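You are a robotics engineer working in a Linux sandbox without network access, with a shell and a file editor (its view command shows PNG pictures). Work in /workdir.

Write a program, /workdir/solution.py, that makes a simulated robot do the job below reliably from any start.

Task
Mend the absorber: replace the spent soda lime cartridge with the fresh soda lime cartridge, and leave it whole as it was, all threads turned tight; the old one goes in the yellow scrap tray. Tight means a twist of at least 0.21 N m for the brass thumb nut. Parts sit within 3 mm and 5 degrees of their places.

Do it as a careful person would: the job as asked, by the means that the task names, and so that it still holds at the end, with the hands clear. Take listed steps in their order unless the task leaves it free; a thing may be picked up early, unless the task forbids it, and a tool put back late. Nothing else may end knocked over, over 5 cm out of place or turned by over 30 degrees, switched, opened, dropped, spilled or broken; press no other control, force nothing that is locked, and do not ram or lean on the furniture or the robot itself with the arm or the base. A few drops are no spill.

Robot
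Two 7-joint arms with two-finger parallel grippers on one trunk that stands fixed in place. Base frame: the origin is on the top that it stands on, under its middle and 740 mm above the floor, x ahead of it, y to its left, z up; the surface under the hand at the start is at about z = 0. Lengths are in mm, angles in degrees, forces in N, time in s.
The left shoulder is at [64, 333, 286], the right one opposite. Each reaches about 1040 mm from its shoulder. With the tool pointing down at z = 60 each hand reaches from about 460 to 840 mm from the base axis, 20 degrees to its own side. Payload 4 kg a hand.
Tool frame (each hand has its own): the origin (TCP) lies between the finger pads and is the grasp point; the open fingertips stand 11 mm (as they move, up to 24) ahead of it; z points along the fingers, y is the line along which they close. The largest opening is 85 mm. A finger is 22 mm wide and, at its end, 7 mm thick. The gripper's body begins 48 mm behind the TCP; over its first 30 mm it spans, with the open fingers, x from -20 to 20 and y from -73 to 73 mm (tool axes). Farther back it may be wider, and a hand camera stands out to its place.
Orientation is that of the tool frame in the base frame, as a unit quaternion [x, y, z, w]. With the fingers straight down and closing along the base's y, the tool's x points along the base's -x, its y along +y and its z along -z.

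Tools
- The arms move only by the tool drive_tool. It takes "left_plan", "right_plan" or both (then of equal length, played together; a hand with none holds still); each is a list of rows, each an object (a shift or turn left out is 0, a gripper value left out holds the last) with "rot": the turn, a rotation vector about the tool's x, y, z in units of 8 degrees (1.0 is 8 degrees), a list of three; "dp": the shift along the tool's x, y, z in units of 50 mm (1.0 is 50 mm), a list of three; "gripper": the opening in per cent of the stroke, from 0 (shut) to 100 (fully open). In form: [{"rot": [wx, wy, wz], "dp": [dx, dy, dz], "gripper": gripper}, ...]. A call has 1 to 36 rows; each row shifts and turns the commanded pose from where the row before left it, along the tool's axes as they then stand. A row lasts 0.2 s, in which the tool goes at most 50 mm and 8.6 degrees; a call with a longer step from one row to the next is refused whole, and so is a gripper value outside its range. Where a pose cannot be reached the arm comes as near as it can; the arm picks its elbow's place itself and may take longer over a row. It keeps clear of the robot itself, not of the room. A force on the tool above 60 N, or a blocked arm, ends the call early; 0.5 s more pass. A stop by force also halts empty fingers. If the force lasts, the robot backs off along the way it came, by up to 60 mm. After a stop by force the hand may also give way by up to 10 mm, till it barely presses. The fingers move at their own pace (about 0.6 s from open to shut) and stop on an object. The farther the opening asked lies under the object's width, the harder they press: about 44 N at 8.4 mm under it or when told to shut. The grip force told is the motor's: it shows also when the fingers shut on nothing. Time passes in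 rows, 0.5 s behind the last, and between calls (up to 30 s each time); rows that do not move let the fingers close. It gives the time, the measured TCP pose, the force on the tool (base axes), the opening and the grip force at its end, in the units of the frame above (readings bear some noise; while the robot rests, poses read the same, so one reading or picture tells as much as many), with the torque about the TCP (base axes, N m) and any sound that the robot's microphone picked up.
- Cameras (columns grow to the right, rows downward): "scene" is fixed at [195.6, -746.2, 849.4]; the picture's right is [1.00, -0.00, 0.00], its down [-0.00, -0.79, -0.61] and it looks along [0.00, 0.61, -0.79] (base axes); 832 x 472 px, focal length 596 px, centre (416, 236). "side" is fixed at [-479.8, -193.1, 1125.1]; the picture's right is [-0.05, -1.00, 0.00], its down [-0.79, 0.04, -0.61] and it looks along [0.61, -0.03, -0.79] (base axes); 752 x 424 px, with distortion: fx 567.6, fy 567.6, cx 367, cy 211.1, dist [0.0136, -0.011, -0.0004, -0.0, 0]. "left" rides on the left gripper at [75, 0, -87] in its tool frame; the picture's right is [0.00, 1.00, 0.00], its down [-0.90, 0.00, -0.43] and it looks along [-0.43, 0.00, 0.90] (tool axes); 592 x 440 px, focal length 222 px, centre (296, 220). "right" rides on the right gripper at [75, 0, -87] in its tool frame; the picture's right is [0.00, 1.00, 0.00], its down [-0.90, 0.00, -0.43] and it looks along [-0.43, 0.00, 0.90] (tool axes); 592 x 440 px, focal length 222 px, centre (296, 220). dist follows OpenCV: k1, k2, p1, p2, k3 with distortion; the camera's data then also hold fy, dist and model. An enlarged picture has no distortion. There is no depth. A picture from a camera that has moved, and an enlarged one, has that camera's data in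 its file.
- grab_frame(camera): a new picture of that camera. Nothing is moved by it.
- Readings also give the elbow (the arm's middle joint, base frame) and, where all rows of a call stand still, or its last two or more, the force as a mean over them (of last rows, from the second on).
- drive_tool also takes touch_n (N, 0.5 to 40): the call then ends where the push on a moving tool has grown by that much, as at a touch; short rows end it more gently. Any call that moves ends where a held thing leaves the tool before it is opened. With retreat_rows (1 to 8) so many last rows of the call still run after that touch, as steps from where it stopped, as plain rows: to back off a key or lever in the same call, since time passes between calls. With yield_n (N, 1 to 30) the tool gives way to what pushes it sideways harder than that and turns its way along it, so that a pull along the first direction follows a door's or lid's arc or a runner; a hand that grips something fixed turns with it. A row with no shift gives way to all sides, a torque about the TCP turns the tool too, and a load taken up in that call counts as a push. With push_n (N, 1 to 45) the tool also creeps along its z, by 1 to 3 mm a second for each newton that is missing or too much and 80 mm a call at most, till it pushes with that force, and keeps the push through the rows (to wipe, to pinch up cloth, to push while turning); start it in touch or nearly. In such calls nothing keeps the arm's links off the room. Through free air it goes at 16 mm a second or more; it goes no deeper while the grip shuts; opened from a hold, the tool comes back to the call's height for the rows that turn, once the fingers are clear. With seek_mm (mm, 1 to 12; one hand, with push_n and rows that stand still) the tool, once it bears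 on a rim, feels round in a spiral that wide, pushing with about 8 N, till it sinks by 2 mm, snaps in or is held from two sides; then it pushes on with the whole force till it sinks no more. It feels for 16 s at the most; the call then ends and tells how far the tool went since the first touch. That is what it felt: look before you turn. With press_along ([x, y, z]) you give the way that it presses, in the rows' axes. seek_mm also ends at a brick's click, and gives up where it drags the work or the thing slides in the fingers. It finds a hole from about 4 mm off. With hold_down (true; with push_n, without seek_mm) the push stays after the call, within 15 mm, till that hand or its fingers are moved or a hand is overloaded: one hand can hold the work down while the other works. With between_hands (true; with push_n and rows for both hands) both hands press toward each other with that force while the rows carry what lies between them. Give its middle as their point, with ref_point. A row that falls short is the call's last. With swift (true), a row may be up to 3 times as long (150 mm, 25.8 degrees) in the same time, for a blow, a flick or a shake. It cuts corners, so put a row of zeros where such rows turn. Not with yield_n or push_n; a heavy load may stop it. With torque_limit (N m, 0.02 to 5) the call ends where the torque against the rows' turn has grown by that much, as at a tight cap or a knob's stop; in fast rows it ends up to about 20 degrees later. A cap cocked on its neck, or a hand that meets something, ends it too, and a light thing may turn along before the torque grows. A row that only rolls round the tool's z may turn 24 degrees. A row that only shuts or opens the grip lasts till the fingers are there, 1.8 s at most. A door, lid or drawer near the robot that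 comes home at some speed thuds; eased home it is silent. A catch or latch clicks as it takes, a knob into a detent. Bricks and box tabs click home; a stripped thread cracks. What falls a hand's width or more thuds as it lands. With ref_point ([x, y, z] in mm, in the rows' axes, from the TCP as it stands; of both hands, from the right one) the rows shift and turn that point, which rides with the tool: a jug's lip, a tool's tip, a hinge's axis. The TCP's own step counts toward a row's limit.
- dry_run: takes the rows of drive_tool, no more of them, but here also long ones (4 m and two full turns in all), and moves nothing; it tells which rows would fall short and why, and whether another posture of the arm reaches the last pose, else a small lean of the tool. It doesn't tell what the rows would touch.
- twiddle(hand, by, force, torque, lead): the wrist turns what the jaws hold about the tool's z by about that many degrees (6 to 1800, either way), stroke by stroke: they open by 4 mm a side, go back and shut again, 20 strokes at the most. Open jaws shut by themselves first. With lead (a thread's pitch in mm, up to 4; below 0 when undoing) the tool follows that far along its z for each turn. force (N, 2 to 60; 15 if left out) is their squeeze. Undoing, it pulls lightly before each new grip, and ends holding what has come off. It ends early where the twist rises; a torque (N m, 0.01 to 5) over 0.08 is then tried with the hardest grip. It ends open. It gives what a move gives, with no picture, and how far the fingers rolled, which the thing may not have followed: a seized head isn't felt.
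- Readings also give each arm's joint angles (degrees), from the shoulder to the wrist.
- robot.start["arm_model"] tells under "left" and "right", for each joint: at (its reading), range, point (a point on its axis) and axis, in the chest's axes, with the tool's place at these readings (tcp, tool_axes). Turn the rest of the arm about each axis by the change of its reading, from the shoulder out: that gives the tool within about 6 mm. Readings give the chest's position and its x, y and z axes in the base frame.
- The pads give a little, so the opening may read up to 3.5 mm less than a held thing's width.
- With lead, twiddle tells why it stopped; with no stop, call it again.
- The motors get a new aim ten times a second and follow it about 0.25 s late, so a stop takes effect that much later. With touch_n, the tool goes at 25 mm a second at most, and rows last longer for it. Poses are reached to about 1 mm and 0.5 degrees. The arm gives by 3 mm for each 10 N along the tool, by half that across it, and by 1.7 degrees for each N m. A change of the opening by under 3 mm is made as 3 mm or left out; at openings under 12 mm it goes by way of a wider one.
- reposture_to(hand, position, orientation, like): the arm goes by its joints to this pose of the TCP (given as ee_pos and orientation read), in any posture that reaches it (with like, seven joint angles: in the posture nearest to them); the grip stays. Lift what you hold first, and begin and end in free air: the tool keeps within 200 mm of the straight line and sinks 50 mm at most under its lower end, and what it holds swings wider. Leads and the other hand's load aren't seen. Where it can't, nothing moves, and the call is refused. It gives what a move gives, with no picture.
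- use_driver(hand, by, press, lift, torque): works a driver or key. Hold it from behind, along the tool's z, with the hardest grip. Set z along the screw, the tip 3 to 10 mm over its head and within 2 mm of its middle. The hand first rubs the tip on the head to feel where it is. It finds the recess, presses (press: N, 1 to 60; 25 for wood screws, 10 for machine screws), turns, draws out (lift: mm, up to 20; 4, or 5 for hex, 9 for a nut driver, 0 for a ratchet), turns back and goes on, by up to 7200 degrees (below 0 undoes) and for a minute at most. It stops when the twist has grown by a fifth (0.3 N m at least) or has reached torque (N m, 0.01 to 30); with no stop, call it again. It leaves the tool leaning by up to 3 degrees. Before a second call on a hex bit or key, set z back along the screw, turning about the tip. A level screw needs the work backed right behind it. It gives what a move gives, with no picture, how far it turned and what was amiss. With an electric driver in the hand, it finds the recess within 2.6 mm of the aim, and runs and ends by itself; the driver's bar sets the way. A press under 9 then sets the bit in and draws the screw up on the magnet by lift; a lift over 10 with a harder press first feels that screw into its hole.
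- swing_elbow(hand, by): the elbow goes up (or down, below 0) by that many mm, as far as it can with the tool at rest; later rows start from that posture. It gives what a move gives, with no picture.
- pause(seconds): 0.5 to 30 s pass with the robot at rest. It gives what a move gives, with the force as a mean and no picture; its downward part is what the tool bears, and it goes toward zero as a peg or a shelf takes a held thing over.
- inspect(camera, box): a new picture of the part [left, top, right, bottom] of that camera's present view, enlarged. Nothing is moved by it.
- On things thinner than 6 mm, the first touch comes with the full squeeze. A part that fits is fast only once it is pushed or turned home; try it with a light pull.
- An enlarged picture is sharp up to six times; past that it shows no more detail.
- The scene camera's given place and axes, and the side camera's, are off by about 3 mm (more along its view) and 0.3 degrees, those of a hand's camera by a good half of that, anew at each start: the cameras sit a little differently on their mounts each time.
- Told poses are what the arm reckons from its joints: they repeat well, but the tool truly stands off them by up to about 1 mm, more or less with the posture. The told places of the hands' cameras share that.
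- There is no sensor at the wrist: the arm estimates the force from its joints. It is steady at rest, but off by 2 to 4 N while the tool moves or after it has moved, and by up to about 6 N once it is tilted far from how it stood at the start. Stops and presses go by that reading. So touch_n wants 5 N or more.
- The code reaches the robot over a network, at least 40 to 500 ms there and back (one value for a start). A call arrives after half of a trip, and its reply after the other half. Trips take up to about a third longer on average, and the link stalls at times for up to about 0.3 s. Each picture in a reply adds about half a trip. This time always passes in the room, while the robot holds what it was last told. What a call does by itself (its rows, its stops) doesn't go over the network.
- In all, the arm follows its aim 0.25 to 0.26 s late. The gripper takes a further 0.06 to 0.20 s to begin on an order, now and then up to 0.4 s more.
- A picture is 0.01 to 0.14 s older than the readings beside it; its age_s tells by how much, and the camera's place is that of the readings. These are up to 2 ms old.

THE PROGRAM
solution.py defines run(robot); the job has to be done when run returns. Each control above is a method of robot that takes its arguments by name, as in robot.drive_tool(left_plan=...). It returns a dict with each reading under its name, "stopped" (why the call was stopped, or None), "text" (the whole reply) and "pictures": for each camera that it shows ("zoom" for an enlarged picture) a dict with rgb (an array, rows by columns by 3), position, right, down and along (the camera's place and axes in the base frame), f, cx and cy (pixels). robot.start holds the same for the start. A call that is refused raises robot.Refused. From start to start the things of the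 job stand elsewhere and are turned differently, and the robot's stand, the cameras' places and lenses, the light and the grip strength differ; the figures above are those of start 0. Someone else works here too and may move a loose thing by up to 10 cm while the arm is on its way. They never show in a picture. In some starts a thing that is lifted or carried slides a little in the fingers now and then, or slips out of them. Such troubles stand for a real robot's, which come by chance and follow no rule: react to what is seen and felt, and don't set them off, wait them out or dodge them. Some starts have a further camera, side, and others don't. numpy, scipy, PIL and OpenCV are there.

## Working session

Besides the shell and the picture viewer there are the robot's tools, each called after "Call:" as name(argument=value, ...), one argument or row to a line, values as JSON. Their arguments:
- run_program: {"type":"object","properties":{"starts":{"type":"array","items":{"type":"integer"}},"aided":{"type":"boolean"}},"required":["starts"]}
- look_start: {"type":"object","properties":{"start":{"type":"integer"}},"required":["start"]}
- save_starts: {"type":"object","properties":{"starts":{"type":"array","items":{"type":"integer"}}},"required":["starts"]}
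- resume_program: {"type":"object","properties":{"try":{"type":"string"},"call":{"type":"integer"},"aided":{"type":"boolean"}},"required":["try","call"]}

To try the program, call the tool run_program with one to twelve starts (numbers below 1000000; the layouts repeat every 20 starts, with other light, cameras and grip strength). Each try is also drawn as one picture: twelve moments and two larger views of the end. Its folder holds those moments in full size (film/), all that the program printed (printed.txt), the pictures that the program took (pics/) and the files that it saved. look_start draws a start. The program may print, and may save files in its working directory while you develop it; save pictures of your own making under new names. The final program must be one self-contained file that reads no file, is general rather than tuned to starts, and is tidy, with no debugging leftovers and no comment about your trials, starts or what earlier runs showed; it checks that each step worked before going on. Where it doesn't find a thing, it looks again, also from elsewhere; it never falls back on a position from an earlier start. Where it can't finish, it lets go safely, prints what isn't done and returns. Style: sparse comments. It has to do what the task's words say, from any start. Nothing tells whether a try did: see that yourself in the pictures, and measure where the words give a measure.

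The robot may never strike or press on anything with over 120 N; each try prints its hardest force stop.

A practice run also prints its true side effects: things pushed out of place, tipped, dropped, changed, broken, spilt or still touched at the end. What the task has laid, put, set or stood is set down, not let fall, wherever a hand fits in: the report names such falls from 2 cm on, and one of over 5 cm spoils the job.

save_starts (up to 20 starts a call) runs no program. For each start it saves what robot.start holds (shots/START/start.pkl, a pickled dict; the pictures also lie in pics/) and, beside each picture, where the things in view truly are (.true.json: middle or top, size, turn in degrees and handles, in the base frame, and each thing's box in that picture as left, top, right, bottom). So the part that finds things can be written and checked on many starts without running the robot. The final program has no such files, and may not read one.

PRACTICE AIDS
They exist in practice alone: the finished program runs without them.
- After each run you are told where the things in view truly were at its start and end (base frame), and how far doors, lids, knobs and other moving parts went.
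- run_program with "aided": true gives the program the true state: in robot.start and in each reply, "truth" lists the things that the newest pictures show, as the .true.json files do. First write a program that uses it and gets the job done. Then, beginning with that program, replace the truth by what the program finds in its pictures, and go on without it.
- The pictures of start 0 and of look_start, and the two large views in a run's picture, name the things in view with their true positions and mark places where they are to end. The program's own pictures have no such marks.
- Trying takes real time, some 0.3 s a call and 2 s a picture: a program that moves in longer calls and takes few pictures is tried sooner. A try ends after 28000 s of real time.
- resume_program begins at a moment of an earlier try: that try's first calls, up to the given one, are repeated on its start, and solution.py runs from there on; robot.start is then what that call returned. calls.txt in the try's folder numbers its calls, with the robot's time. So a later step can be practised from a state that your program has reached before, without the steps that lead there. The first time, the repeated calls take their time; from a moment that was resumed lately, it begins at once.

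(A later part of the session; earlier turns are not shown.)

```bash
cd /workdir && cat src/c_vision.py src/d_arm.py
```

```text
# ---------------------------------------------------------------- pictures

OPPONENT = np.array([[1, 1, 1], [3, -3, 0], [1.5, 1.5, -3]], np.float32).T / 3
EDGE_GAIN = np.float32([1, 2.5, 2.5])


class View:
    """A picture and its camera. Colours are logarithms: light, red over green, yellow over blue."""

    def __init__(self, picture, shift=0.0, table=None):
        self.eye = np.asarray(picture['position'], float) + shift
        self.axes = np.array([picture['right'], picture['down'], picture['along']], float)
        self.f, self.centre = picture['f'], np.array([picture['cx'], picture['cy']]) - 0.5
        self.colour = np.log(picture['rgb'].astype(np.float32) + 6) @ OPPONENT
        self.chroma = cv2.GaussianBlur(self.colour[..., 1:], (0, 0), 1.0)
        self.table, self.fields = table, {}

    def project(self, points):
        seen = (points - self.eye) @ self.axes.T
        depth = seen[..., 2:]
        return np.where(depth > 20, self.centre + self.f * seen[..., :2] / np.maximum(depth, 20), -1e4)

    def normals(self, points, ways):
        return unit(self.project(points + 0.1 * ways) - self.project(points))[..., ::-1] * (1, -1)

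    def on_level(self, pixel, z):
        ray = np.append((pixel - self.centre) / self.f, 1) @ self.axes
        return self.eye + ray * (z - self.eye[2]) / ray[2]

    def range(self, point):
        return max((point - self.eye) @ self.axes[2], 0.6 * length(point - self.eye))

    def inside(self, pixels):
        return ((pixels > 1) & (pixels < np.array(self.colour.shape[1::-1]) - 2)).all(-1)

    @staticmethod
    def sample(image, pixels):
        maps = pixels.reshape(-1, pixels.shape[-2], 2).astype(np.float32)
        parts = [cv2.remap(image, maps[i:i + 30000], None, cv2.INTER_LINEAR) for i in range(0, len(maps), 30000)]
        return np.concatenate(parts).reshape(pixels.shape[:-1] + image.shape[2:])

    def usual_chroma(self, points):
        """The commonest colour at the points; None if few of them are in the picture."""
        pixels = self.project(points)
        chroma = self.sample(self.chroma, pixels)[self.inside(pixels)]
        if len(chroma) < 30:
            return None
        near = length(chroma[:, None] - chroma) < 0.05
        return np.median(chroma[near[near.sum(1).argmax()]], 0)

    def tinted(self, points, tint):
        """Which points have this colour over the table's."""
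        if tint is None:
            return np.ones(points.shape[:-1])
        pixels = self.project(points)
        off = length(self.sample(self.chroma, pixels) - self.table - tint)
        return (off < max(0.6 * np.hypot(*tint), 0.08)) & self.inside(pixels)

    def field(self, blur):
        """For each pixel the doubled angle of its edge as a vector, of length near 1 on a clear edge."""
        blur = round(max(blur, 1.0) * 2) / 2
        if blur not in self.fields:
            smooth = cv2.GaussianBlur(self.colour * EDGE_GAIN, (0, 0), max(blur / 2, 0.8))
            dx, dy = (cv2.Sobel(smooth, -1, *order) / 8 for order in ((1, 0), (0, 1)))
            power = (dx * dx + dy * dy).sum(2, keepdims=True) + (0.03 / max(blur / 2, 1.2)) ** 2
            doubled = np.dstack([(dx * dx - dy * dy).sum(2), 2 * (dx * dy).sum(2)]) / power
            self.fields[blur] = cv2.GaussianBlur(doubled, (0, 0), blur / 3)
        return self.fields[blur]

    def agreement(self, points, ways, within):
        """How well the picture's edges run along each outline, within so many mm: 0 by chance, 1 at best."""
        field = self.field(within * self.f / self.range(points.reshape(-1, 3).mean(0)))
        field, n = self.sample(field, self.project(points)), self.normals(points, ways)
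        return (field[..., 0] * (n[..., 0] ** 2 - n[..., 1] ** 2) + 2 * field[..., 1] * n[..., 0] * n[..., 1]).mean(-1)

    def nearest_edges(self, pixels, normals, reach):
        """For each pixel, how far along its normal the likeliest edge lies, and a weight."""
        offsets = np.linspace(-reach, reach, 25)
        smooth = cv2.GaussianBlur(self.colour * EDGE_GAIN, (0, 0), max(reach / 10, 0.7))
        strip = pixels[:, None] + offsets[:, None] * normals[:, None]
        half = max(reach / 12, 0.6) * normals[:, None]
        strength = length(self.sample(smooth, strip + half) - self.sample(smooth, strip - half))
        middle = strength[:, 1:-1]
        peaks = np.where((middle >= strength[:, :-2]) & (middle >= strength[:, 2:]), middle / (middle + 0.05), 0)
        peaks = peaks * np.exp(-(offsets[1:-1] / reach) ** 2)
        rows, best = np.arange(len(pixels)), peaks.argmax(1) + 1
        before, at, after = (strength[rows, best + k] for k in (-1, 0, 1))
        between = np.clip(0.5 * (after - before) / np.maximum(2 * at - before - after, 1e-6), -0.5, 0.5)
        return offsets[best] + between * reach / 12, peaks.max(1) * self.inside(strip).all(1)

    def purple_spot(self):
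        """The middle pixel and the area of the largest purple patch."""
        red, yellow = self.chroma[..., 0], self.chroma[..., 1]
        mask = (red > 0.18) & (yellow < -0.1) & (self.colour[..., 0] > 3.3)
        count, _, stats, middles = cv2.connectedComponentsWithStats(mask.astype(np.uint8))
        if count < 2:
            return None, 0
        best = 1 + stats[1:, cv2.CC_STAT_AREA].argmax()
        return middles[best], stats[best, cv2.CC_STAT_AREA]


def fit(draw, slack, reaches):
    """The parameters, from zero, that lay the drawn outlines on the pictures' edges.

    draw(parameters) lists (view, places, directions); slack is how far each parameter may well be
    off, and reaches are the mm within which edges are sought, round by round.
    """
    slack = np.array(slack, float)
    values = np.zeros(len(slack))
    for reach in reaches:
        moved = [draw((values + nudge) * slack) for nudge in 0.01 * np.eye(len(slack))]
        rates, gaps, weights = [], [], []
        for k, (view, points, ways) in enumerate(draw(values * slack)):
            pixels, normals = view.project(points), view.normals(points, ways)
            span = max(reach * view.f / view.range(points.mean(0)), 2.5)
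            gap, weight = view.nearest_edges(pixels, normals, span)
            shifts = [((view.project(other[k][1]) - pixels) * normals).sum(1) for other in moved]
            rates.append(100 * np.array(shifts).T / span)
            gaps.append(gap / span)
            weights.append(weight)
        rates, gaps, weights = np.concatenate(rates), np.concatenate(gaps), np.concatenate(weights)
        step = np.zeros(len(slack))
        for width in (0.8, 0.5, 0.3, 0.2, 0.2):
            weighted = rates.T * weights / (1 + ((gaps - rates @ step) / width) ** 2)
            step = np.linalg.solve(weighted @ rates + 0.3 * np.eye(len(step)), weighted @ gaps - 0.3 * values)
        values += step
    return values * slack


def refine(views, thing, foot, axes, step, rise=0.0, hinge=0 * UP):
    """Fits the thing from a guess within step; it may also rise and lean about the hinge."""
    outlines = [thing.model.outline((view.eye - foot) @ axes) for view in views]

    def placed(p):
        return foot + p[:3], turn(p[4] * hinge) @ turn(p[3] * UP) @ axes

    def draw(p):
        origin, turned = placed(p)
        return [(view, origin + points @ turned.T, ways @ turned.T) for view, (points, ways) in zip(views, outlines)]

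    values = fit(draw, (step, step, rise, 3 if thing.period else 0, 3), step * np.array([1.5, 1, 0.7, 0.5, 0.4]))
    origin, turned = placed(values)
    patch = origin + thing.patch @ turned.T
    scores = [view.agreement(points, ways, step / 2) * view.tinted(patch, thing.tint).mean() ** 0.5
              for view, points, ways in draw(values)]
    return np.mean(sorted(scores)[-2:]), origin, turned


def search(views, thing, feet, turns, step, **freedom):
    """The (score, foot, axes) that fits the pictures best, from guesses step apart."""
    tops, ways = thing.model.tops[:, 0], np.cross(UP, thing.model.tops[:, 1])
    scores = np.zeros((len(turns), len(feet)))
    for view in views:
        share = view.tinted(feet[:, None] + thing.patch @ turns[len(turns) // 2].T, thing.tint).mean(1)
        likely = share > 0.3
        for row, axes in zip(scores, turns) if likely.any() else ():
            row[likely] += share[likely] ** 0.5 * view.agreement(feet[likely, None] + tops @ axes.T, ways @ axes.T, step)
    found = []
    for _ in range(4):
        k, i = np.unravel_index(scores.argmax(), scores.shape)
        if found and scores[k, i] <= 0.05:
            break
        found.append(refine(views, thing, feet[i], turns[k], step, **freedom))
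        scores[:, length(feet - feet[i]) < 2.5 * step] = 0
    return max(found, key=lambda result: result[0])


# ---------------------------------------------------------------- arms
# A pose is (x, y, z, yaw, tilt): yaw is the heading of the camera's side of the hand, and tilt
# swings the fingers toward that side about their closing line, which stays level.

UPPER_ARM, FOREARM, WRIST_TO_TCP = 421.0, 314.0, 310.0
ROLL_RANGE, ELBOW_SWAY = 155.0, 22.0
FULL_OPENING = 85.0
OUT_OF_REACH = -1000.0


def rod(a, b, radius):
    """The distance function of a round-ended rod."""
    a, b = np.asarray(a, float), np.asarray(b, float)

    def distance(points):
        t = np.clip((points - a) @ (b - a) / ((b - a) @ (b - a)), 0, 1)
        return length(points - a - t[..., None] * (b - a)) - radius
    return distance


BODY = [TRUNK.distance, rod((0, 0, 110), (-175, 0, 750), 26), rod((-160, -50, 900), (-160, 50, 900), 110)]


def tool_axes(poses):
    ahead, tilt = flat(poses[..., 3]), np.radians(poses[..., 4])[..., None]
    x = ahead * np.cos(tilt) + UP * np.sin(tilt)
    z = ahead * np.sin(tilt) - UP * np.cos(tilt)
    return np.stack([x, np.cross(z, x), z], -1)


def pose_of(point, yaw, tilt=0.0):
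    return np.array([point[0], point[1], point[2], yaw, tilt], float)


def raised(pose, by):
    return pose + np.array([0, 0, by, 0, 0])


def line(a, b, step=30.0, spin=7.5):
    """Poses from a (left out) to b."""
    d = b - a
    count = int(np.ceil(max(length(d[:3]) / step, np.hypot(d[3], d[4]) / spin, 1e-6)))
    return a + d * np.arange(1, count + 1)[:, None] / count


def hand_spheres(opening):
    """The hand as rows of (x, y, z, radius) in the tool frame."""
    half = opening / 2
    tip = np.sqrt(57.15 ** 2 - (half - 5) ** 2) - 32.7
    spheres = [(0, 0, -100, 42), (-28, 0, -85, 22), (88, 0, -88, 22), (55, 0, -102, 12), (0, 0, -310, 62)]
    spheres += [(0, 0, z, 40) for z in range(-135, -280, -35)]
    spheres += [(62, y, -147, 25) for y in (-30, 0, 30)] + [(0, y, -70, 23) for y in (-40, -15, 15, 40)]
    for side in SIDES:
        spheres += [(x, side * (half + 4), tip - back, 5) for x in (-6, 6) for back in (5, 14, 23, 32)]
        for t in np.linspace(0, 1, 4):
            y, z = (half + 12) * (1 - t) + 60 * t, (tip - 42) * (1 - t) - 70 * t
            spheres += [(x, side * y, z, 12) for x in (-6, 6)]
    return np.array(spheres, float)


class Link:
    """The robot and its newest readings."""

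    def __init__(self, robot):
        self.robot, self.reading = robot, dict(robot.start)

    def call(self, name, **arguments):
        try:
            reply = getattr(self.robot, name)(**arguments)
        except self.robot.Refused as refusal:
            raise Setback(f'{name} was refused: {refusal}')
        self.reading.update(reply)
        return reply


class Camera:
    """A camera; a hand's rides with its arm, and its place on the mount can be corrected."""

    def __init__(self, link, name, arm=None):
        self.link, self.name, self.arm = link, name, arm
        self.start = View(link.robot.start['pictures'][name])
        self.origin, self.axes = self.mount()
        self.shift, self.table = np.zeros(3), None

    def mount(self):
        return (self.arm.position, self.arm.axes) if self.arm else (np.zeros(3), np.eye(3))

    def look(self, point=None, span=0.0):
        """A picture of so many mm round the point, or of the whole view."""
        origin, axes = self.mount()
        size = np.array(self.start.colour.shape[1::-1], float)
        middle, half = size / 2, size / 2 - 2
        if point is not None:
            then = self.origin + self.axes @ axes.T @ (point - origin)
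            half = half * np.clip(span * self.start.f / self.start.range(then) / half[1], 1 / 6, 1)
            middle = np.clip(self.start.project(then), half + 1, size - half - 1)
        box = np.r_[middle - half, middle + half].tolist()
        picture = self.link.call('inspect', camera=self.name, box=box)['pictures']['zoom']
        return View(picture, axes @ self.shift, self.table)


class Arm:
    def __init__(self, link, side):
        self.link, self.side = link, side
        model = link.reading['arm_model'][side]
        self.shoulder = link.reading['chest position'] + at_height(model['point'][0], model['point'][1][2])
        self.roll_sign = np.sign(model['axis'][6][2])
        self.outward = 90.0 * np.sign(self.shoulder[1])
        self.camera = Camera(link, side, self)
        self.rest = pose_of(at_height(self.shoulder + 300 * flat(self.outward), 400), self.outward)
        self.rest[3] += np.clip(self.roll(self.pose), -130, 130)
        self.load = None
        self.anchor()

    def read(self, name):
        return np.asarray(self.link.reading[f'{self.side}_{name}'], float)

    @property
    def position(self):
        return self.read('ee_pos')

    @property
    def axes(self):
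        return Rotation.from_quat(self.read('orientation')).as_matrix()

    @property
    def opening(self):
        return float(self.read('gripper_width'))

    @property
    def pose(self):
        """The measured pose, its yaw counted the way that the wrist is wound."""
        axes = self.axes
        yaw = heading(axes[:, 1]) + 90
        tilt = np.degrees(np.arctan2(axes[:, 2] @ flat(yaw), -axes[2, 2]))
        wound = self.bearing(self.position) + self.roll_sign * self.read('joint angles')[6]
        return pose_of(self.position, wound + wrap(yaw - wound), tilt)

    def holds(self, part):
        return abs(self.opening - part.width) < 4.5 and self.read('grip_force') > 4

    def bearing(self, points):
        return heading(points[..., :3] - self.shoulder)

    def roll(self, poses):
        return poses[..., 3] - self.bearing(poses)

    def poses_at(self, point, yaws, tilt=0.0):
        """Poses at the point, their yaws brought into the wrist's range."""
        bearing = self.bearing(point)
        return np.array([pose_of(point, bearing + wrap(yaw - bearing), tilt) for yaw in yaws])

    # Planning

    def posture(self, poses):
        """The wrist, the elbow (on top and swayed either way), and whether the joints allow it."""
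        axes = tool_axes(poses)
        wrist = poses[:, :3] - WRIST_TO_TCP * axes[:, :, 2]
        span, along = length(wrist - self.shoulder), unit(wrist - self.shoulder)
        sideways = unit(np.cross(UP, along))
        near = (UPPER_ARM ** 2 - FOREARM ** 2 + span ** 2) / (2 * span)
        high = np.sqrt(np.maximum(UPPER_ARM ** 2 - near ** 2, 0))[:, None]
        elbows = [self.shoulder + along * near[:, None] + high * (np.cross(along, sideways) * np.cos(a) + sideways * np.sin(a))
                  for a in np.radians([0, -ELBOW_SWAY, ELBOW_SWAY])]
        forearm = unit(wrist - elbows[0])
        hinge = np.cross(forearm, axes[:, :, 2])
        bend = np.degrees(np.arctan2(length(hinge), (forearm * axes[:, :, 2]).sum(1)))
        roll = np.degrees(np.arctan2((hinge * axes[:, :, 0]).sum(1), -(hinge * axes[:, :, 1]).sum(1)))
        roll = self.roll(poses) + wrap(roll - self.roll(poses))
        fits = (span > 262) & (span < 712) & (bend > 18) & (bend < 110) & (np.abs(roll) <= ROLL_RANGE)
        return wrist, elbows, fits & ((hinge * sideways).sum(1) > 0.3 * length(hinge))

    def shapes(self, pose):
        (wrist,), elbows, _ = self.posture(pose[None])
        outer = self.shoulder + 55 * flat(self.bearing(wrist) + self.outward)
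        return [rod(at_height(self.shoulder, 0), self.shoulder, 50), rod(self.shoulder, outer, 50),
                rod(outer, elbows[0][0], 55), rod(elbows[0][0], wrist, 58), rod(wrist, pose[:3], 75)]

    def clearance(self, poses, spheres, shapes):
        """For each pose, the least gap between the arm and the shapes."""
        wrist, elbows, fits = self.posture(poses)
        hand = poses[:, None, :3] + np.einsum('nij,mj->nmi', tool_axes(poses), spheres[:, :3])
        t = np.linspace(0.25, 1, 4)[:, None]
        links = [end + t * (elbow[:, None] - end) for elbow in elbows for end in (wrist[:, None], self.shoulder)]
        centres = np.concatenate([hand] + links, 1)
        radii = np.r_[spheres[:, 3], np.full(4 * len(links), 55.0)]
        gap = (rod(at_height(self.shoulder, 0), self.shoulder, 55)(hand) - spheres[:, 3]).min(1)
        for shape in shapes:
            gap = np.minimum(gap, (shape(centres) - radii).min(1))
        return np.where(fits, gap, OUT_OF_REACH)

    def arc(self, a, b):
        """Poses from a (left out) to b, round the arm's own foot."""
        t = np.linspace(0, 1, len(line(a, b, 22.0, 6.0)) + 1)[1:]
        poses = a + (b - a) * t[:, None]
        radii = apart(a, self.shoulder) * (1 - t) + apart(b, self.shoulder) * t
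        poses[:, :2] = (self.shoulder + radii[:, None] * flat(self.bearing(a) * (1 - t) + self.bearing(b) * t))[:, :2]
        return poses

    def route(self, start, goal, spheres, shapes, floor):
        """The legs of the lowest clear way: up, across and down. None if there is none."""
        ends = self.clearance(np.array([start, goal]), spheres, shapes)
        if ends[1] < 0:
            return None
        strained = ends[0] == OUT_OF_REACH
        needed = min(15.0, ends[1] - 2, 15.0 if strained else ends[0] - 2)
        low = max(min(start[2], goal[2]), floor)
        for height in np.r_[max(start[2], goal[2], floor), low + np.arange(15, 330, 20)]:
            a, b = raised(start, max(height - start[2], 0)), raised(goal, max(height - goal[2], 0))
            for across in (line(a, b, 35.0), self.arc(a, b)):
                corners = np.vstack([start, a, across, goal])
                fine = np.vstack([line(p, q, 12.0, 5.0) for p, q in zip(corners, corners[1:])])
                gaps = self.clearance(fine, spheres, shapes)
                if gaps[np.argmax(gaps > OUT_OF_REACH) if strained else 0:].min() >= needed:
                    rolled = np.abs(self.roll(across) - self.roll(a))
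                    legs = np.array_split(across, min(int(rolled.max() // 85) + 1, len(across)))
                    if a[2] > start[2] + 1:
                        legs[0] = np.vstack([line(start, a), a, legs[0]])
                    return legs + ([line(b, goal)] if b[2] > goal[2] + 1 else [])
        return None

    # Moving. The rows are steps from the commanded pose, which is tracked as the aim.

    def anchor(self):
        self.aim, self.aim_axes = self.position, self.axes

    def rows_through(self, poses):
        rows = []
        for point, axes in zip(poses[:, :3], tool_axes(poses)):
            shift = self.aim_axes.T @ (point - self.aim)
            spin = Rotation.from_matrix(self.aim_axes.T @ axes).as_rotvec(degrees=True)
            count = int(np.ceil(max(length(shift) / 49, length(spin) / 8.5, 1e-6)))
            for k in range(count):
                step = turn(spin * k / count).T @ shift
                rows.append({'dp': (step / count / 50).tolist(), 'rot': (spin / count / 8).tolist()})
            self.aim, self.aim_axes = point.copy(), axes
        return rows

    def roll_rows(self, by, rise=0.0):
        """Rows that add to the yaw of the upright tool."""
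        count = int(np.ceil(abs(by) / 13.5))
        self.aim, self.aim_axes = self.aim - rise * self.aim_axes[:, 2], self.aim_axes @ turn(-by * UP)
        return [{'rot': [0, 0, float(-by / count / 8)], 'dp': [0, 0, float(-rise / count / 50)]}] * count

    @staticmethod
    def grip_row(opening):
        return {'gripper': float(100 * opening / FULL_OPENING)}

    def play(self, rows, **guards):
        """Runs the rows and returns why they were stopped, or None."""
        for first in range(0, len(rows), 36):
            stopped = self.link.call('drive_tool', **{f'{self.side}_plan': rows[first:first + 36]}, **guards)['stopped']
            if stopped:
                self.anchor()
                return stopped
        miss = self.position - self.aim
        twist = Rotation.from_matrix(self.aim_axes.T @ self.axes).as_rotvec(degrees=True)
        if length(miss) > 4 or length(twist) > 3 or 'push_n' in guards:
            self.anchor()
        else:
            self.aim, self.aim_axes = self.aim + 0.25 * miss, self.aim_axes @ turn(0.25 * twist)
        return None

    def grip(self, opening):
        self.play([self.grip_row(opening)])

    def slide(self, goal, step=15.0, **guards):
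        return self.play(self.rows_through(line(self.pose, goal, step)), **guards)

    def settle(self, goal, within=0.5):
        """Nudges the tool until it stands at the goal."""
        for _ in range(4):
            miss = self.pose - goal
            if length(miss[:2]) <= within and abs(miss[2]) <= 2 * within and np.abs(miss[3:]).max() < within:
                return
            self.aim = (self.aim + self.position) / 2
            self.slide(goal)

    def lift_elbow(self):
        """Rolling the hand sways the elbow; this puts it back on top."""
        top = self.posture(self.pose[None])[1][0][0]
        if length(top - self.read('elbow')) > 60:
            self.link.call('swing_elbow', hand=self.side, by=float(top[2] - self.read('elbow')[2] + 10))
            self.anchor()

    def travel(self, legs, opening=None):
        for leg in legs:
            self.lift_elbow()
            rows = self.rows_through(leg)
            if opening is not None:
                rows[0].update(self.grip_row(opening))
            stopped = self.play(rows)
            if stopped or length(self.position - leg[-1, :3]) > 12 or np.abs(self.pose - leg[-1])[3:].max() > 6:
                raise Setback(stopped or 'the arm fell short')
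        self.lift_elbow()
```

```bash
cd /workdir && cat src/e_job.py
```

```text
# ---------------------------------------------------------------- the job

SEEN, GLIMPSED = 0.45, 0.3       # scores of a close and of a far sighting
GOOD_GAP, LEAST_GAP = 12.0, 3.0
TRAVEL_Z = 85.0                  # nothing passes lower over the table
TILTS = (0, -12, 12, -24, 24, -34, 34)
STROKE, TIGHT_TORQUES = 200.0, (0.36, 0.32, 0.28)


class Place:
    """Where a part is to stand: on the 'table', in the 'tray' or in its 'seat' on the absorber."""

    def __init__(self, kind, foot, yaw=0.0, lead=0.0):
        self.kind, self.foot, self.yaw, self.lead = kind, foot, yaw, lead


class Job:
    def __init__(self, robot):
        self.link = Link(robot)
        self.arms = [Arm(self.link, side) for side in ('left', 'right')]
        self.scene = Camera(self.link, 'scene')
        self.main = self.arm = None
        self.surveys = []
        self.absorber = Thing('absorber', ABSORBER, period=360)
        self.leaflet = Thing('leaflet', SHEET, GREY, (110, 0), period=360)
        self.tray = Thing('scrap tray', TRAY, YELLOW, (48, 20), period=180)
        self.spent = Part('spent cartridge', SPENT, PURPLE, (10, 68), 52, 56, 47, 76)
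        self.fresh = Part('fresh cartridge', FRESH, GREY, (15, 68), 52, 56, 47, 76)
        self.ring = Part('seal ring', RING, BLUE, (24.5, 12), 22.5, 56, 52, 72)
        self.lid = Part('clamp lid', LID, GREY, (21, 12), 38.5, 24, 14, 44, period=180)
        self.nuts = [Part('thumb nut', NUT, BRASS, (9, 15), 27, 27.3, 20, 44) for _ in SIDES]
        self.loose = [self.tray, self.spent, self.fresh, self.ring, self.lid] + self.nuts

    # Getting about

    def shapes(self, arm, without=()):
        """What the arm must keep clear of, with the other arm at rest."""
        other, = (a for a in self.arms if a is not arm)
        things = [t for t in [self.absorber, self.leaflet] + self.loose if t.foot is not None and t not in without]
        return BODY + other.shapes(other.rest) + [t.distance for t in things]

    def spheres(self, arm, opening):
        """The hand and what it holds."""
        if arm.load is None:
            return hand_spheres(opening)
        points = arm.load.foot + arm.load.model.edges[::len(arm.load.model.edges) // 50, 0] @ arm.load.axes.T
        return np.vstack([hand_spheres(arm.opening), np.c_[(points - arm.position) @ arm.axes, np.full(len(points), 3)]])

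    def go(self, goal, opening=None):
        """Takes the working arm to the pose by a clear way."""
        arm, load = self.arm, self.arm.load
        floor = 0 if apart(arm.position, goal) < 30 else TRAVEL_Z + (load.hold if load else 24)
        if self.leaflet.foot is None:
            floor = min(goal[2], 330)
        spheres = self.spheres(arm, opening or arm.opening)
        legs = arm.route(arm.pose, goal, spheres, self.shapes(arm, [load]), floor)
        if legs is None:
            raise Setback('there is no clear way')
        origin, axes = arm.position, arm.axes
        try:
            arm.travel(legs, opening)
        finally:
            if load:
                load.foot, load.axes = arm.position + arm.axes @ axes.T @ (load.foot - origin), arm.axes @ axes.T @ load.axes

    def use(self, arm):
        """Makes this the working arm and puts the other to rest."""
        other, = (a for a in self.arms if a is not arm)
        if apart(other.position, other.rest) > 20:
            shapes = self.shapes(other) if self.arm else BODY + arm.shapes(arm.pose)
            legs = other.route(other.pose, other.rest, hand_spheres(other.opening), shapes, 330)
            if legs is None:
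                raise Setback('the other arm finds no way to its rest')
            other.travel(legs)
        self.arm = arm

    def open_poses(self, point, heights, tilts=(0, -20, 20, -35, 35)):
        """Clear poses of the working arm over the point, at the first height and tilt that has any."""
        arm = self.arm
        for tilt in tilts:
            for z in heights:
                poses = arm.poses_at(at_height(point, z), arm.bearing(point) + np.arange(-120, 121, 20), tilt)
                poses = poses[arm.clearance(poses, hand_spheres(FULL_OPENING), self.shapes(arm)) > 15]
                if len(poses):
                    return poses
        return np.zeros((0, 5))

    # Finding things

    def purple_places(self):
        """Rough places of the spent cartridge: from the first pictures, then with the arms out of the way."""
        def places(views):
            spots = [(*view.purple_spot(), view) for view in views]
            for pixel, area, view in sorted(spots, key=lambda spot: -spot[1]):
                if area > 10:
                    point = view.on_level(pixel, 62)
                    yield at_height(point, 0) + 20 * flat(heading(point - view.eye))

        yield from places([View(picture) for picture in self.link.robot.start['pictures'].values()])
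        for arm in self.arms:
            self.use(arm)
            yield from places([self.scene.look()])
            for pose in self.open_poses(arm.shoulder + 450 * flat(-arm.outward / 2), [350])[::6]:
                self.go(pose)
                yield from places([arm.camera.look()])

    def find_absorber(self):
        absorber = self.absorber
        for rough in self.purple_places():
            arm = max(self.arms, key=lambda a: apart(a.shoulder, rough))
            if apart(arm.shoulder, rough) > 700 or rough[0] < 0:
                continue
            self.use(arm)
            poses = self.open_poses(rough, [330])
            for pose in poses[np.argsort(np.abs(arm.roll(poses)))][::5]:
                self.go(pose, FULL_OPENING)
                view = arm.camera.look()
                score, foot, axes = search([view], absorber, disc(rough, 60, 4), absorber.turns(4), 4)
                if score > SEEN:
                    absorber.foot, absorber.axes, absorber.model = foot, axes, ABSORBER_BODY
                    self.main = arm
                    self.note_table(arm.camera, view)
                    self.surveys.append(view)
                    self.seat_parts()
                    return
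        raise Trouble('the absorber was not found')

    def note_table(self, camera, view):
        """Takes the table's colour, as this camera sees it, from round the absorber."""
        around = disc(self.absorber.foot, 260, 15)
        chroma = view.usual_chroma(around[self.absorber.distance(around) > 20])
        if camera.table is None:
            camera.table = chroma
        view.table = camera.table

    def seat(self, part):
        absorber = self.absorber
        if part in self.nuts:
            stud = absorber.foot + SIDES[self.nuts.index(part)] * STUD_OFFSET * absorber.axes[:, 0]
            return Place('seat', at_height(stud, THREAD_Z), absorber.yaw, STUD_Z - THREAD_Z)
        z, lead = {self.ring: (RING_Z, 8), self.lid: (LID_Z, STUD_Z - LID_Z)}.get(part, (DECK_Z, 8))
        return Place('seat', at_height(absorber.foot, z), absorber.yaw, lead)

    def seat_parts(self):
        for part in [self.spent, self.ring, self.lid] + self.nuts:
            part.foot, part.axes = self.seat(part).foot, self.absorber.axes
        for nut in self.nuts:
            nut.foot[2] = NUT_Z

    def calibrate(self):
        """Views of the clamp from three sides give both its place and the camera's on its mount."""
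        arm, absorber = self.main, self.absorber
        poses = self.open_poses(absorber.foot, [200, 240, 280], [0])
        views, mounts = [], []
        for pose in poses[[0, len(poses) // 2, -1]] if len(poses) else ():
            self.go(pose)
            self.surveys.append(arm.camera.look())
            views.append(arm.camera.look(at_height(absorber.foot, NUT_Z), 80))
            mounts.append(arm.axes)
        outlines = [ABSORBER_TOP.outline((view.eye - absorber.foot) @ absorber.axes) for view in views]

        def draw(p):
            axes = turn(p[2] * UP) @ absorber.axes
            return [(view, absorber.foot + at_height(p, 0) - mount @ p[3:] + points @ axes.T, ways @ axes.T)
                    for view, mount, (points, ways) in zip(views, mounts, outlines)]

        p = fit(draw, (4, 4, 2, 3, 3, 3), (6, 4, 3, 2, 1, 0.7, 0.7)) if views else None
        if not views or min(view.agreement(points, ways, 1) for view, points, ways in draw(p)) < SEEN:
            raise Setback('the clamp was not seen from three sides')
        absorber.foot, absorber.axes = absorber.foot + at_height(p, 0), turn(p[2] * UP) @ absorber.axes
        arm.camera.shift = arm.camera.shift + p[3:]
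        self.seat_parts()

    def find_leaflet(self):
        """The leaflet stands behind the valves; unseen, it is taken to stand as near as it can."""
        absorber, leaflet = self.absorber, self.leaflet
        slope = turn((SHEET_SLOPE, 0, 0))
        middles = absorber.foot + disc(np.array([0, 290, SHEET_MIDDLE_Z]), 230, 9) @ absorber.axes.T
        turns = [absorber.axes @ turn(yaw * UP) @ slope for yaw in range(-36, 37, 3)]
        score, foot, axes = search(self.surveys, leaflet, middles, turns, 9)
        if score < GLIMPSED:
            foot, axes = absorber.foot + absorber.axes @ (0, 215, SHEET_MIDDLE_Z), absorber.axes @ slope
        leaflet.foot, leaflet.axes, leaflet.model = foot, axes, SHEET_STAND

    def ground(self, points, thing):
        """The points let down to where the thing could stand: the table, the deck or the tray's floor."""
        points = points * (1, 1, 0)
        points[self.absorber.distance(points + (DECK_Z - 1) * UP) < 0, 2] = DECK_Z
        if self.tray.foot is not None and thing is not self.tray:
            points[self.tray.distance(points + 10 * UP) < 0, 2] = TRAY_FLOOR_Z
        fixed = [TRUNK, self.leaflet] + [t for t in self.nuts if t is not thing]
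        return points[np.min([t.distance(points + 8 * UP) for t in fixed], 0) > 10]

    def spot(self, thing, views):
        """Searches whole pictures for the thing."""
        step = 5 if thing is self.tray else 3
        feet = self.ground(disc(self.absorber.foot, 520, step), thing)
        score, foot, axes = search(views, thing, feet, thing.turns(), step)
        if score > (GLIMPSED if len(views) > 1 else SEEN):
            thing.foot, thing.axes = foot, axes
            return True
        return False

    def sight(self, thing):
        """A close look for the thing near its last place."""
        model = thing.model
        view = self.arm.camera.look(thing.foot + 0.7 * model.height * UP, model.radius + 22)
        on_absorber = thing.foot[2] > DECK_Z - 5
        feet = disc(thing.foot, 6 if on_absorber else 30, 2)
        score, foot, axes = search([view], thing, feet, thing.turns(), 2, rise=3 * on_absorber)
        if score > SEEN:
            thing.foot, thing.axes = foot, axes
        return score > SEEN

    def hunt(self, thing):
        """Looks for a thing from above its last place, then from all round the absorber."""
        self.use(self.main)
        arm, views = self.main, []
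        last = self.absorber.foot if thing.foot is None else thing.foot
        around = [self.absorber.foot + 170 * flat(self.absorber.yaw + angle) for angle in (180, 270, 0)]
        for point in [last] + around:
            poses = self.open_poses(point, [200, 260, 320])
            for pose in poses[np.argsort(np.abs(arm.roll(poses) - arm.roll(arm.pose)))][::8]:
                try:
                    self.go(pose, FULL_OPENING)
                except Setback:
                    continue
                views.append(arm.camera.look())
                if self.spot(thing, views[-1:]) or (len(views) > 1 and self.spot(thing, views[-3:])):
                    return
        view = self.scene.look(self.absorber.foot, 350)
        self.note_table(self.scene, view)
        if view.table is None or not self.spot(thing, [view]):
            raise Trouble(f'the {thing.name} was not found')

    def survey(self):
        self.attempt(self.find_absorber)
        self.attempt(self.calibrate)
        self.find_leaflet()
        other, = (a for a in self.arms if a is not self.main)
        self.note_table(other.camera, other.camera.start)
        for thing in (self.tray, self.fresh):
            if not self.spot(thing, self.surveys):
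                self.hunt(thing)

    # Choosing grips and places

    def grips(self, arm, part, foot, yaws, tilt):
        """Poses that hold the part standing at foot, and the least gap on the way down to each."""
        beneath = [t for t in self.loose if t.foot is not None and t.foot[2] < foot[2] - 3
                   and apart(t.foot, foot) < t.model.radius]
        shapes, spheres = self.shapes(arm, beneath + [part]), hand_spheres(part.spread)
        poses = arm.poses_at(foot + (part.hold + abs(tilt) / 12 * (part.hold < 40)) * UP, yaws, tilt)
        gaps = arm.clearance(np.vstack([raised(poses, by) for by in (0, 20, 60)]), spheres, shapes)
        return poses, gaps.reshape(3, -1).min(0)

    def plan(self, part, source, target):
        """The (gap, arm, pose to take, pose to put) that best brings the part from source to target."""
        options = []
        for arm in self.arms if target.kind != 'seat' and part not in self.nuts else [self.main]:
            upright = target.kind == 'seat' or (source.kind == 'seat' and part is not self.spent)
            for tilt in (0,) if upright else TILTS:
                steps = np.arange(0, 360, 180 if part.period and 'seat' in (source.kind, target.kind) else 15)
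                takes, take_gaps = self.grips(arm, part, source.foot, source.yaw + steps, tilt)
                puts, put_gaps = self.grips(arm, part, target.foot, target.yaw + steps, tilt)
                gaps = np.minimum(np.minimum(take_gaps[:, None], put_gaps), 25)
                rolls = arm.roll(takes)[:, None], arm.roll(puts)
                cost = (np.abs(rolls[0] - arm.roll(arm.pose)) + np.abs(rolls[1] - rolls[0]) + np.abs(rolls[0]) + np.abs(rolls[1])) / 80
                worth = gaps + np.minimum(take_gaps[:, None] + put_gaps, 60) / 5 - cost - abs(tilt) / 6 - 8 * (arm is not self.main)
                for i, j in zip(*np.unravel_index(np.argsort(-worth, None)[:3], worth.shape)):
                    if gaps[i, j] > LEAST_GAP:
                        options.append((worth[i, j], gaps[i, j], arm, takes[i], puts[j]))
        for _, gap, arm, take, put in sorted(options, key=lambda option: -option[0]):
            if arm.route(raised(take, 60), raised(put, 60), hand_spheres(part.width), self.shapes(arm, [part]), 0):
                return gap, arm, take, put
        return OUT_OF_REACH, None, None, None

    def free_places(self, part, near):
        """Bare places on the table for the part, the handiest first."""
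        spots = disc(self.absorber.foot, 330, 20)
        spots = spots[(spots - self.absorber.foot) @ self.absorber.axes[:, 1] > -220]
        footprint = spots[:, None] + disc(np.zeros(3), part.model.radius + 20, 12)
        bare = np.any([view.tinted(footprint, (0, 0)) for view in self.surveys], 0).mean(1) > 0.97
        shapes = self.shapes(self.main, [part]) + self.main.shapes(self.main.rest)[:1]
        room = np.min([shape(spots + z * UP) for shape in shapes for z in (5, 60)], 0) - part.model.radius
        stretch = np.maximum(np.abs(apart(spots, self.main.shoulder) - 470) - 110, 0)
        worth = np.minimum(room, 50) - 0.1 * apart(spots, near) - 0.15 * stretch
        chosen = []
        for i in np.argsort(-worth):
            if bare[i] and room[i] > 12 and all(apart(spots[i], place.foot) > 35 for place in chosen):
                chosen.append(Place('table', spots[i], self.absorber.yaw))
        return chosen[:30]

    def next_move(self, part, target):
        """The place to bring the part to next, and the plan; by way of the table where no grip serves both ends."""
        seated = part.foot[2] > DECK_Z - 5 and apart(part.foot, self.absorber.foot) < STUD_OFFSET + 6
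        source = Place('seat' if seated else 'table', part.foot, part.yaw)
        best = (target, *self.plan(part, source, target)) if target else (None, OUT_OF_REACH)
        for place in self.free_places(part, (part.foot + target.foot) / 2 if target else part.foot):
            if best[1] >= GOOD_GAP:
                break
            gap, *first = self.plan(part, source, place)
            if gap > best[1] + 4:
                gap = min(gap, self.plan(part, place, target or self.seat(part))[0])
                best = (place, gap, *first) if gap > best[1] + 4 else best
        if best[1] < LEAST_GAP:
            raise Trouble(f'there is no room to handle the {part.name}')
        return best[0], *best[2:]

    # Handling

    def straddle(self, part, pose):
        """Lowers the open fingers round the part, looking before and after. Returns their pose."""
        arm = self.arm
        hover = part.model.height - part.hold + 42
        self.go(raised(pose, hover), part.spread)
        for stage in ('above', 'around'):
            foot, yaw = part.foot, part.yaw
            if not self.sight(part):
                raise Setback(f'the {part.name} is not where it was')
            pose = pose + np.r_[part.foot - foot, wrap(part.yaw - yaw, 180) if part.period else 0, 0]
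            if apart(part.foot, foot) > (12 if stage == 'above' else 5) or abs(wrap(part.yaw - yaw, 180)) > 10 > -part.period + 10:
                raise Setback(f'the {part.name} has moved')
            if stage == 'above':
                arm.slide(raised(pose, hover - 8))
                if arm.slide(pose, 5, touch_n=9):
                    raise Setback('the fingers met something')
            arm.settle(pose, 0.7)
        return pose

    def take(self, part, pose):
        arm = self.arm
        if part in self.nuts and part.foot[2] > NUT_Z - 5:
            self.unscrew(part)
        else:
            self.straddle(part, pose)
            arm.grip(part.squeeze)
        if not arm.holds(part):
            raise Setback(f'the fingers missed the {part.name}')
        arm.load, start = part, arm.position
        lift = STUD_Z + 10 - part.foot[2] if part.foot[2] > DECK_Z - 5 else 25
        stopped = arm.slide(raised(arm.pose, min(lift, 40)), 5, touch_n=35)
        if lift > 40 and not stopped:
            stopped = arm.slide(raised(arm.pose, lift - 40))
        part.foot = part.foot + arm.position - start
        if stopped or not arm.holds(part):
            raise Setback(f'the {part.name} did not come up')

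    def aim_load(self, place):
        """Looks at how the load sits in the fingers. Returns the pose that stands it upright at the place."""
        arm, part = self.arm, self.arm.load
        view = arm.camera.look(part.foot + 0.6 * part.model.height * UP, part.model.radius + 14)
        hinge, ahead = arm.axes[:, 1], flat(arm.pose[3])
        feet = np.array([part.foot + x * ahead + z * UP for x in range(-10, 11, 2) for z in range(-16, 7, 2)])
        level = [turn((part.yaw + by) * UP) for by in (range(-12, 13, 3) if part.period else [0])]
        leaning = [turn(by * hinge) @ axes for by in range(-24, 25, 4) for axes in level]
        upright = search([view], part, feet, level, 2, rise=2)
        askew = search([view], part, feet, leaning, 2, rise=2, hinge=hinge)
        score, foot, axes = askew if askew[0] > upright[0] + 0.08 else upright
        if not arm.holds(part):
            raise Setback(f'the {part.name} slipped out')
        if score > GLIMPSED:
            part.foot, part.axes = foot, axes
        up = arm.axes.T @ part.axes[:, 2]
        pose = arm.pose
        pose[4] = np.degrees(np.arctan2(up[0], -up[2]))
        if part.period and place.kind == 'seat':
            pose[3] += wrap(place.yaw - part.yaw, part.period)
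        pose[:3] = place.foot - tool_axes(pose) @ arm.axes.T @ (part.foot - arm.position)
        return pose

    def lower(self, pose, lead):
        """Lowers the load toward the pose, slowly over the last lead mm. Returns how far above it stopped."""
        arm = self.arm
        if arm.pose[2] > pose[2] + lead + 6 and arm.slide(raised(pose, lead + 4), 5, touch_n=9):
            return arm.position[2] - pose[2]
        arm.settle(raised(pose, lead + 4), 0.4 if lead else 2)
        for _ in range(2):
            touched = arm.slide(raised(pose, -5), 1.3, touch_n=6)
            if not touched or arm.position[2] < pose[2] + 1.5:
                break
        if not touched:
            raise Setback('nothing bears the part')
        return arm.position[2] - pose[2]

    def put(self, place, pose):
        arm, part = self.arm, self.arm.load
        hover = {'table': 25, 'tray': 45, 'seat': STUD_Z + 12 - place.foot[2]}[place.kind]
        self.go(raised(pose, hover))
        if place.kind == 'tray':
            if not self.sight(self.tray):
                self.hunt(self.tray)
                raise Setback('the tray has moved')
            place = Place('tray', at_height(self.tray.foot, TRAY_FLOOR_Z))
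        pose = self.aim_load(place)
        offset = part.foot - arm.position
        arm.slide(raised(pose, hover))
        high = self.lower(pose, place.lead)
        if place.kind == 'seat' and high > 1.5:
            arm.play([{}] * 2, push_n=20, seek_mm=3)
        elif place.kind == 'seat' and part not in self.nuts:
            arm.play([{}] * 4, push_n=15)
        part.foot = arm.position + offset
        if arm.position[2] - pose[2] > (2 if place.kind == 'seat' else 4) or not arm.holds(part):
            raise Setback(f'the {part.name} does not go down')
        arm.grip(part.spread)
        arm.load = None
        part.foot, part.axes = place.foot.copy(), turn(part.yaw * UP)
        arm.slide(raised(arm.pose, part.model.height - part.hold + 42), 10)
        if not self.sight(part) or abs(part.foot[2] - place.foot[2]) > 2 or (place.kind == 'seat' and apart(part.foot, place.foot) > 2.5):
            raise Setback(f'the {part.name} is not where it was put')

    def recover(self, part):
        """After a setback: clears the hand from the work and finds the part again."""
        arm = self.arm
        if arm.load and not arm.holds(arm.load):
            arm.load = None
        if arm.load is None:
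            arm.grip(part.spread)
        start = arm.position
        arm.slide(raised(arm.pose, np.clip(190 - start[2], 5, 60) if start[2] < DECK_Z + 30 else max(190 - start[2], 5)), 5, touch_n=30)
        if arm.load:
            part.foot = part.foot + arm.position - start
        elif not self.sight(part):
            self.hunt(part)

    def bring(self, part, target=None):
        """Brings the part to target(), or with none to a free place on the table."""
        for _ in range(8):
            try:
                goal = target() if target else None
                if self.arm.load:
                    place, pose = self.free_drop(part)
                else:
                    place, arm, grip, pose = self.next_move(part, goal)
                    self.use(arm)
                    self.take(part, grip)
                self.put(place, pose)
                if goal is None or place is goal:
                    return
            except Setback as setback:
                print(f'{part.name}: {setback}')
                self.attempt(self.recover, part)
        raise Trouble(f'the {part.name} could not be brought to its place')

    def free_drop(self, part):
        """A place on the table, and a pose, to set down what the working arm holds."""
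        arm = self.arm
        for place in self.free_places(part, arm.position):
            poses, gaps = self.grips(arm, part, place.foot, arm.pose[3] + np.arange(0, 360, 15), arm.pose[4])
            if gaps.max() > GOOD_GAP:
                return place, poses[np.argmax(np.minimum(gaps, 25) - np.abs(arm.roll(poses) - arm.roll(arm.pose)) / 80)]
        raise Trouble(f'there is no room to set the {part.name} down')

    @staticmethod
    def attempt(step, *arguments):
        for _ in range(3):
            try:
                return step(*arguments)
            except Setback as setback:
                reason = setback
                print(reason)
        raise Trouble(reason)

    # The nuts

    def straddle_nut(self, nut):
        """Sets the fingers round a nut on its stud. Returns their pose and how far they may roll either way."""
        arm = self.arm
        yaws = arm.bearing(nut.foot) + np.arange(-150, 151, 10)
        poses, gaps = self.grips(arm, nut, nut.foot, yaws, 0)
        for half in range(int(STROKE / 20), 2, -1):
            middles = [i for i in range(half, len(yaws) - half) if gaps[i - half:i + half + 1].min() > GOOD_GAP]
            if middles:
                pose = self.straddle(nut, poses[min(middles, key=lambda i: abs(arm.roll(poses[i])))])
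                return pose, 10.0 * half
        raise Trouble('there is no room to turn a thumb nut')

    def swing_back(self, nut, pose):
        """Opens the fingers a little and rolls them to the pose."""
        arm = self.arm
        by = pose[3] - arm.pose[3]
        rows = [arm.grip_row(nut.width + 10)] + (arm.roll_rows(by) if abs(by) > 1 else [])
        if arm.play(rows + arm.rows_through(pose[None])):
            raise Setback('the fingers met something')

    def unscrew(self, nut):
        """Turns the nut until a light pull lifts it; ends holding it."""
        arm = self.arm
        pose, half = self.straddle_nut(nut)
        pose[3] -= half
        rise, free_z = 2 * half / 360 * PITCH, THREAD_Z + nut.hold
        for stroke in range(int(14 * PITCH / rise)):
            self.swing_back(nut, pose)
            arm.play([arm.grip_row(nut.squeeze)] + arm.roll_rows(2 * half, rise))
            if not arm.holds(nut):
                raise Setback('the fingers missed the nut')
            pose[2] = min(pose[2] + rise, free_z + 0.5)
            if pose[2] > free_z + 0.3:
                if not arm.slide(raised(arm.pose, 6), 1.5, touch_n=10) and arm.holds(nut):
                    nut.foot = arm.position - nut.hold * UP
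                    return
                arm.slide(pose_of(pose, arm.pose[3]))
        raise Setback('the nut does not come off')

    def screw(self, nut):
        """Runs a nut down its stud and tightens it."""
        arm = self.arm
        pose, half = self.straddle_nut(nut)
        pose[3] += half
        drop, tight_z = 2 * half / 360 * PITCH, NUT_Z + nut.hold
        while pose[2] - drop > tight_z + 0.3:
            self.swing_back(nut, pose)
            pose[2] -= drop
            if arm.play([arm.grip_row(nut.squeeze + 1)] + arm.roll_rows(-2 * half, -drop), torque_limit=0.35):
                break
        pose[3] -= half / 3
        for torque in TIGHT_TORQUES:
            self.swing_back(nut, pose)
            reply = self.link.call('twiddle', hand=arm.side, by=1080, lead=PITCH, force=20, torque=torque)
            arm.anchor()
            pose[2] = tight_z
            if 'rose to the torque' in reply['text']:
                break
        else:
            raise Setback('the nut does not get tight')
        arm.slide(raised(arm.pose, 35), 10)
        nut.foot = at_height(nut.foot, NUT_Z + 2)
        if not self.sight(nut) or abs(nut.foot[2] - NUT_Z) > 1.8:
            raise Setback('the nut is not down on the lid')

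    def fasten(self, nut):
        for _ in range(3):
            self.bring(nut, lambda: self.seat(nut))
            try:
                return self.screw(nut)
            except Setback as setback:
                print(f'{nut.name}: {setback}')
                self.attempt(self.recover, nut)
                self.bring(nut)
        raise Trouble('a thumb nut could not be tightened')

    def withdraw(self):
        """Sets down whatever is held and lifts the hand clear."""
        arm = self.arm
        if arm is None:
            return
        if arm.load and arm.holds(arm.load):
            self.put(*self.free_drop(arm.load))
        arm.load = None
        arm.grip(max(arm.opening, 40))
        arm.slide(raised(arm.pose, 40), 5, touch_n=20)
        poses = self.open_poses(arm.position, [300, 260, 220])
        if len(poses):
            self.go(poses[np.abs(arm.roll(poses) - arm.roll(arm.pose)).argmin()])

    def steps(self):
        first, second = self.nuts

        def seat(part):
            return lambda: self.bring(part, lambda: self.seat(part))

        def tray():
            return Place('tray', at_height(self.tray.foot, TRAY_FLOOR_Z))

        return [('find the absorber, the tray and the fresh cartridge', self.survey),
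                ('take off the first nut', lambda: self.bring(first)),
                ('take off the second nut', lambda: self.bring(second)),
                ('take off the lid', lambda: self.bring(self.lid)),
                ('take off the seal ring', lambda: self.bring(self.ring)),
                ('put the spent cartridge in the tray', lambda: self.bring(self.spent, tray)),
                ('seat the fresh cartridge', seat(self.fresh)),
                ('put the seal ring back', seat(self.ring)),
                ('put the lid back', seat(self.lid)),
                ('tighten the first nut', lambda: self.fasten(first)),
                ('tighten the second nut', lambda: self.fasten(second))]


def run(robot):
    job = Job(robot)
    steps = job.steps()
    try:
        while steps:
            steps[0][1]()
            print('done:', steps.pop(0)[0])
    except (Trouble, Setback) as trouble:
        print(f'Stopped: {trouble}. Not done:', '; '.join(name for name, _ in steps))
    try:
        job.withdraw()
    except (Trouble, Setback) as trouble:
        print(f'The hand could not be drawn well clear: {trouble}')
```

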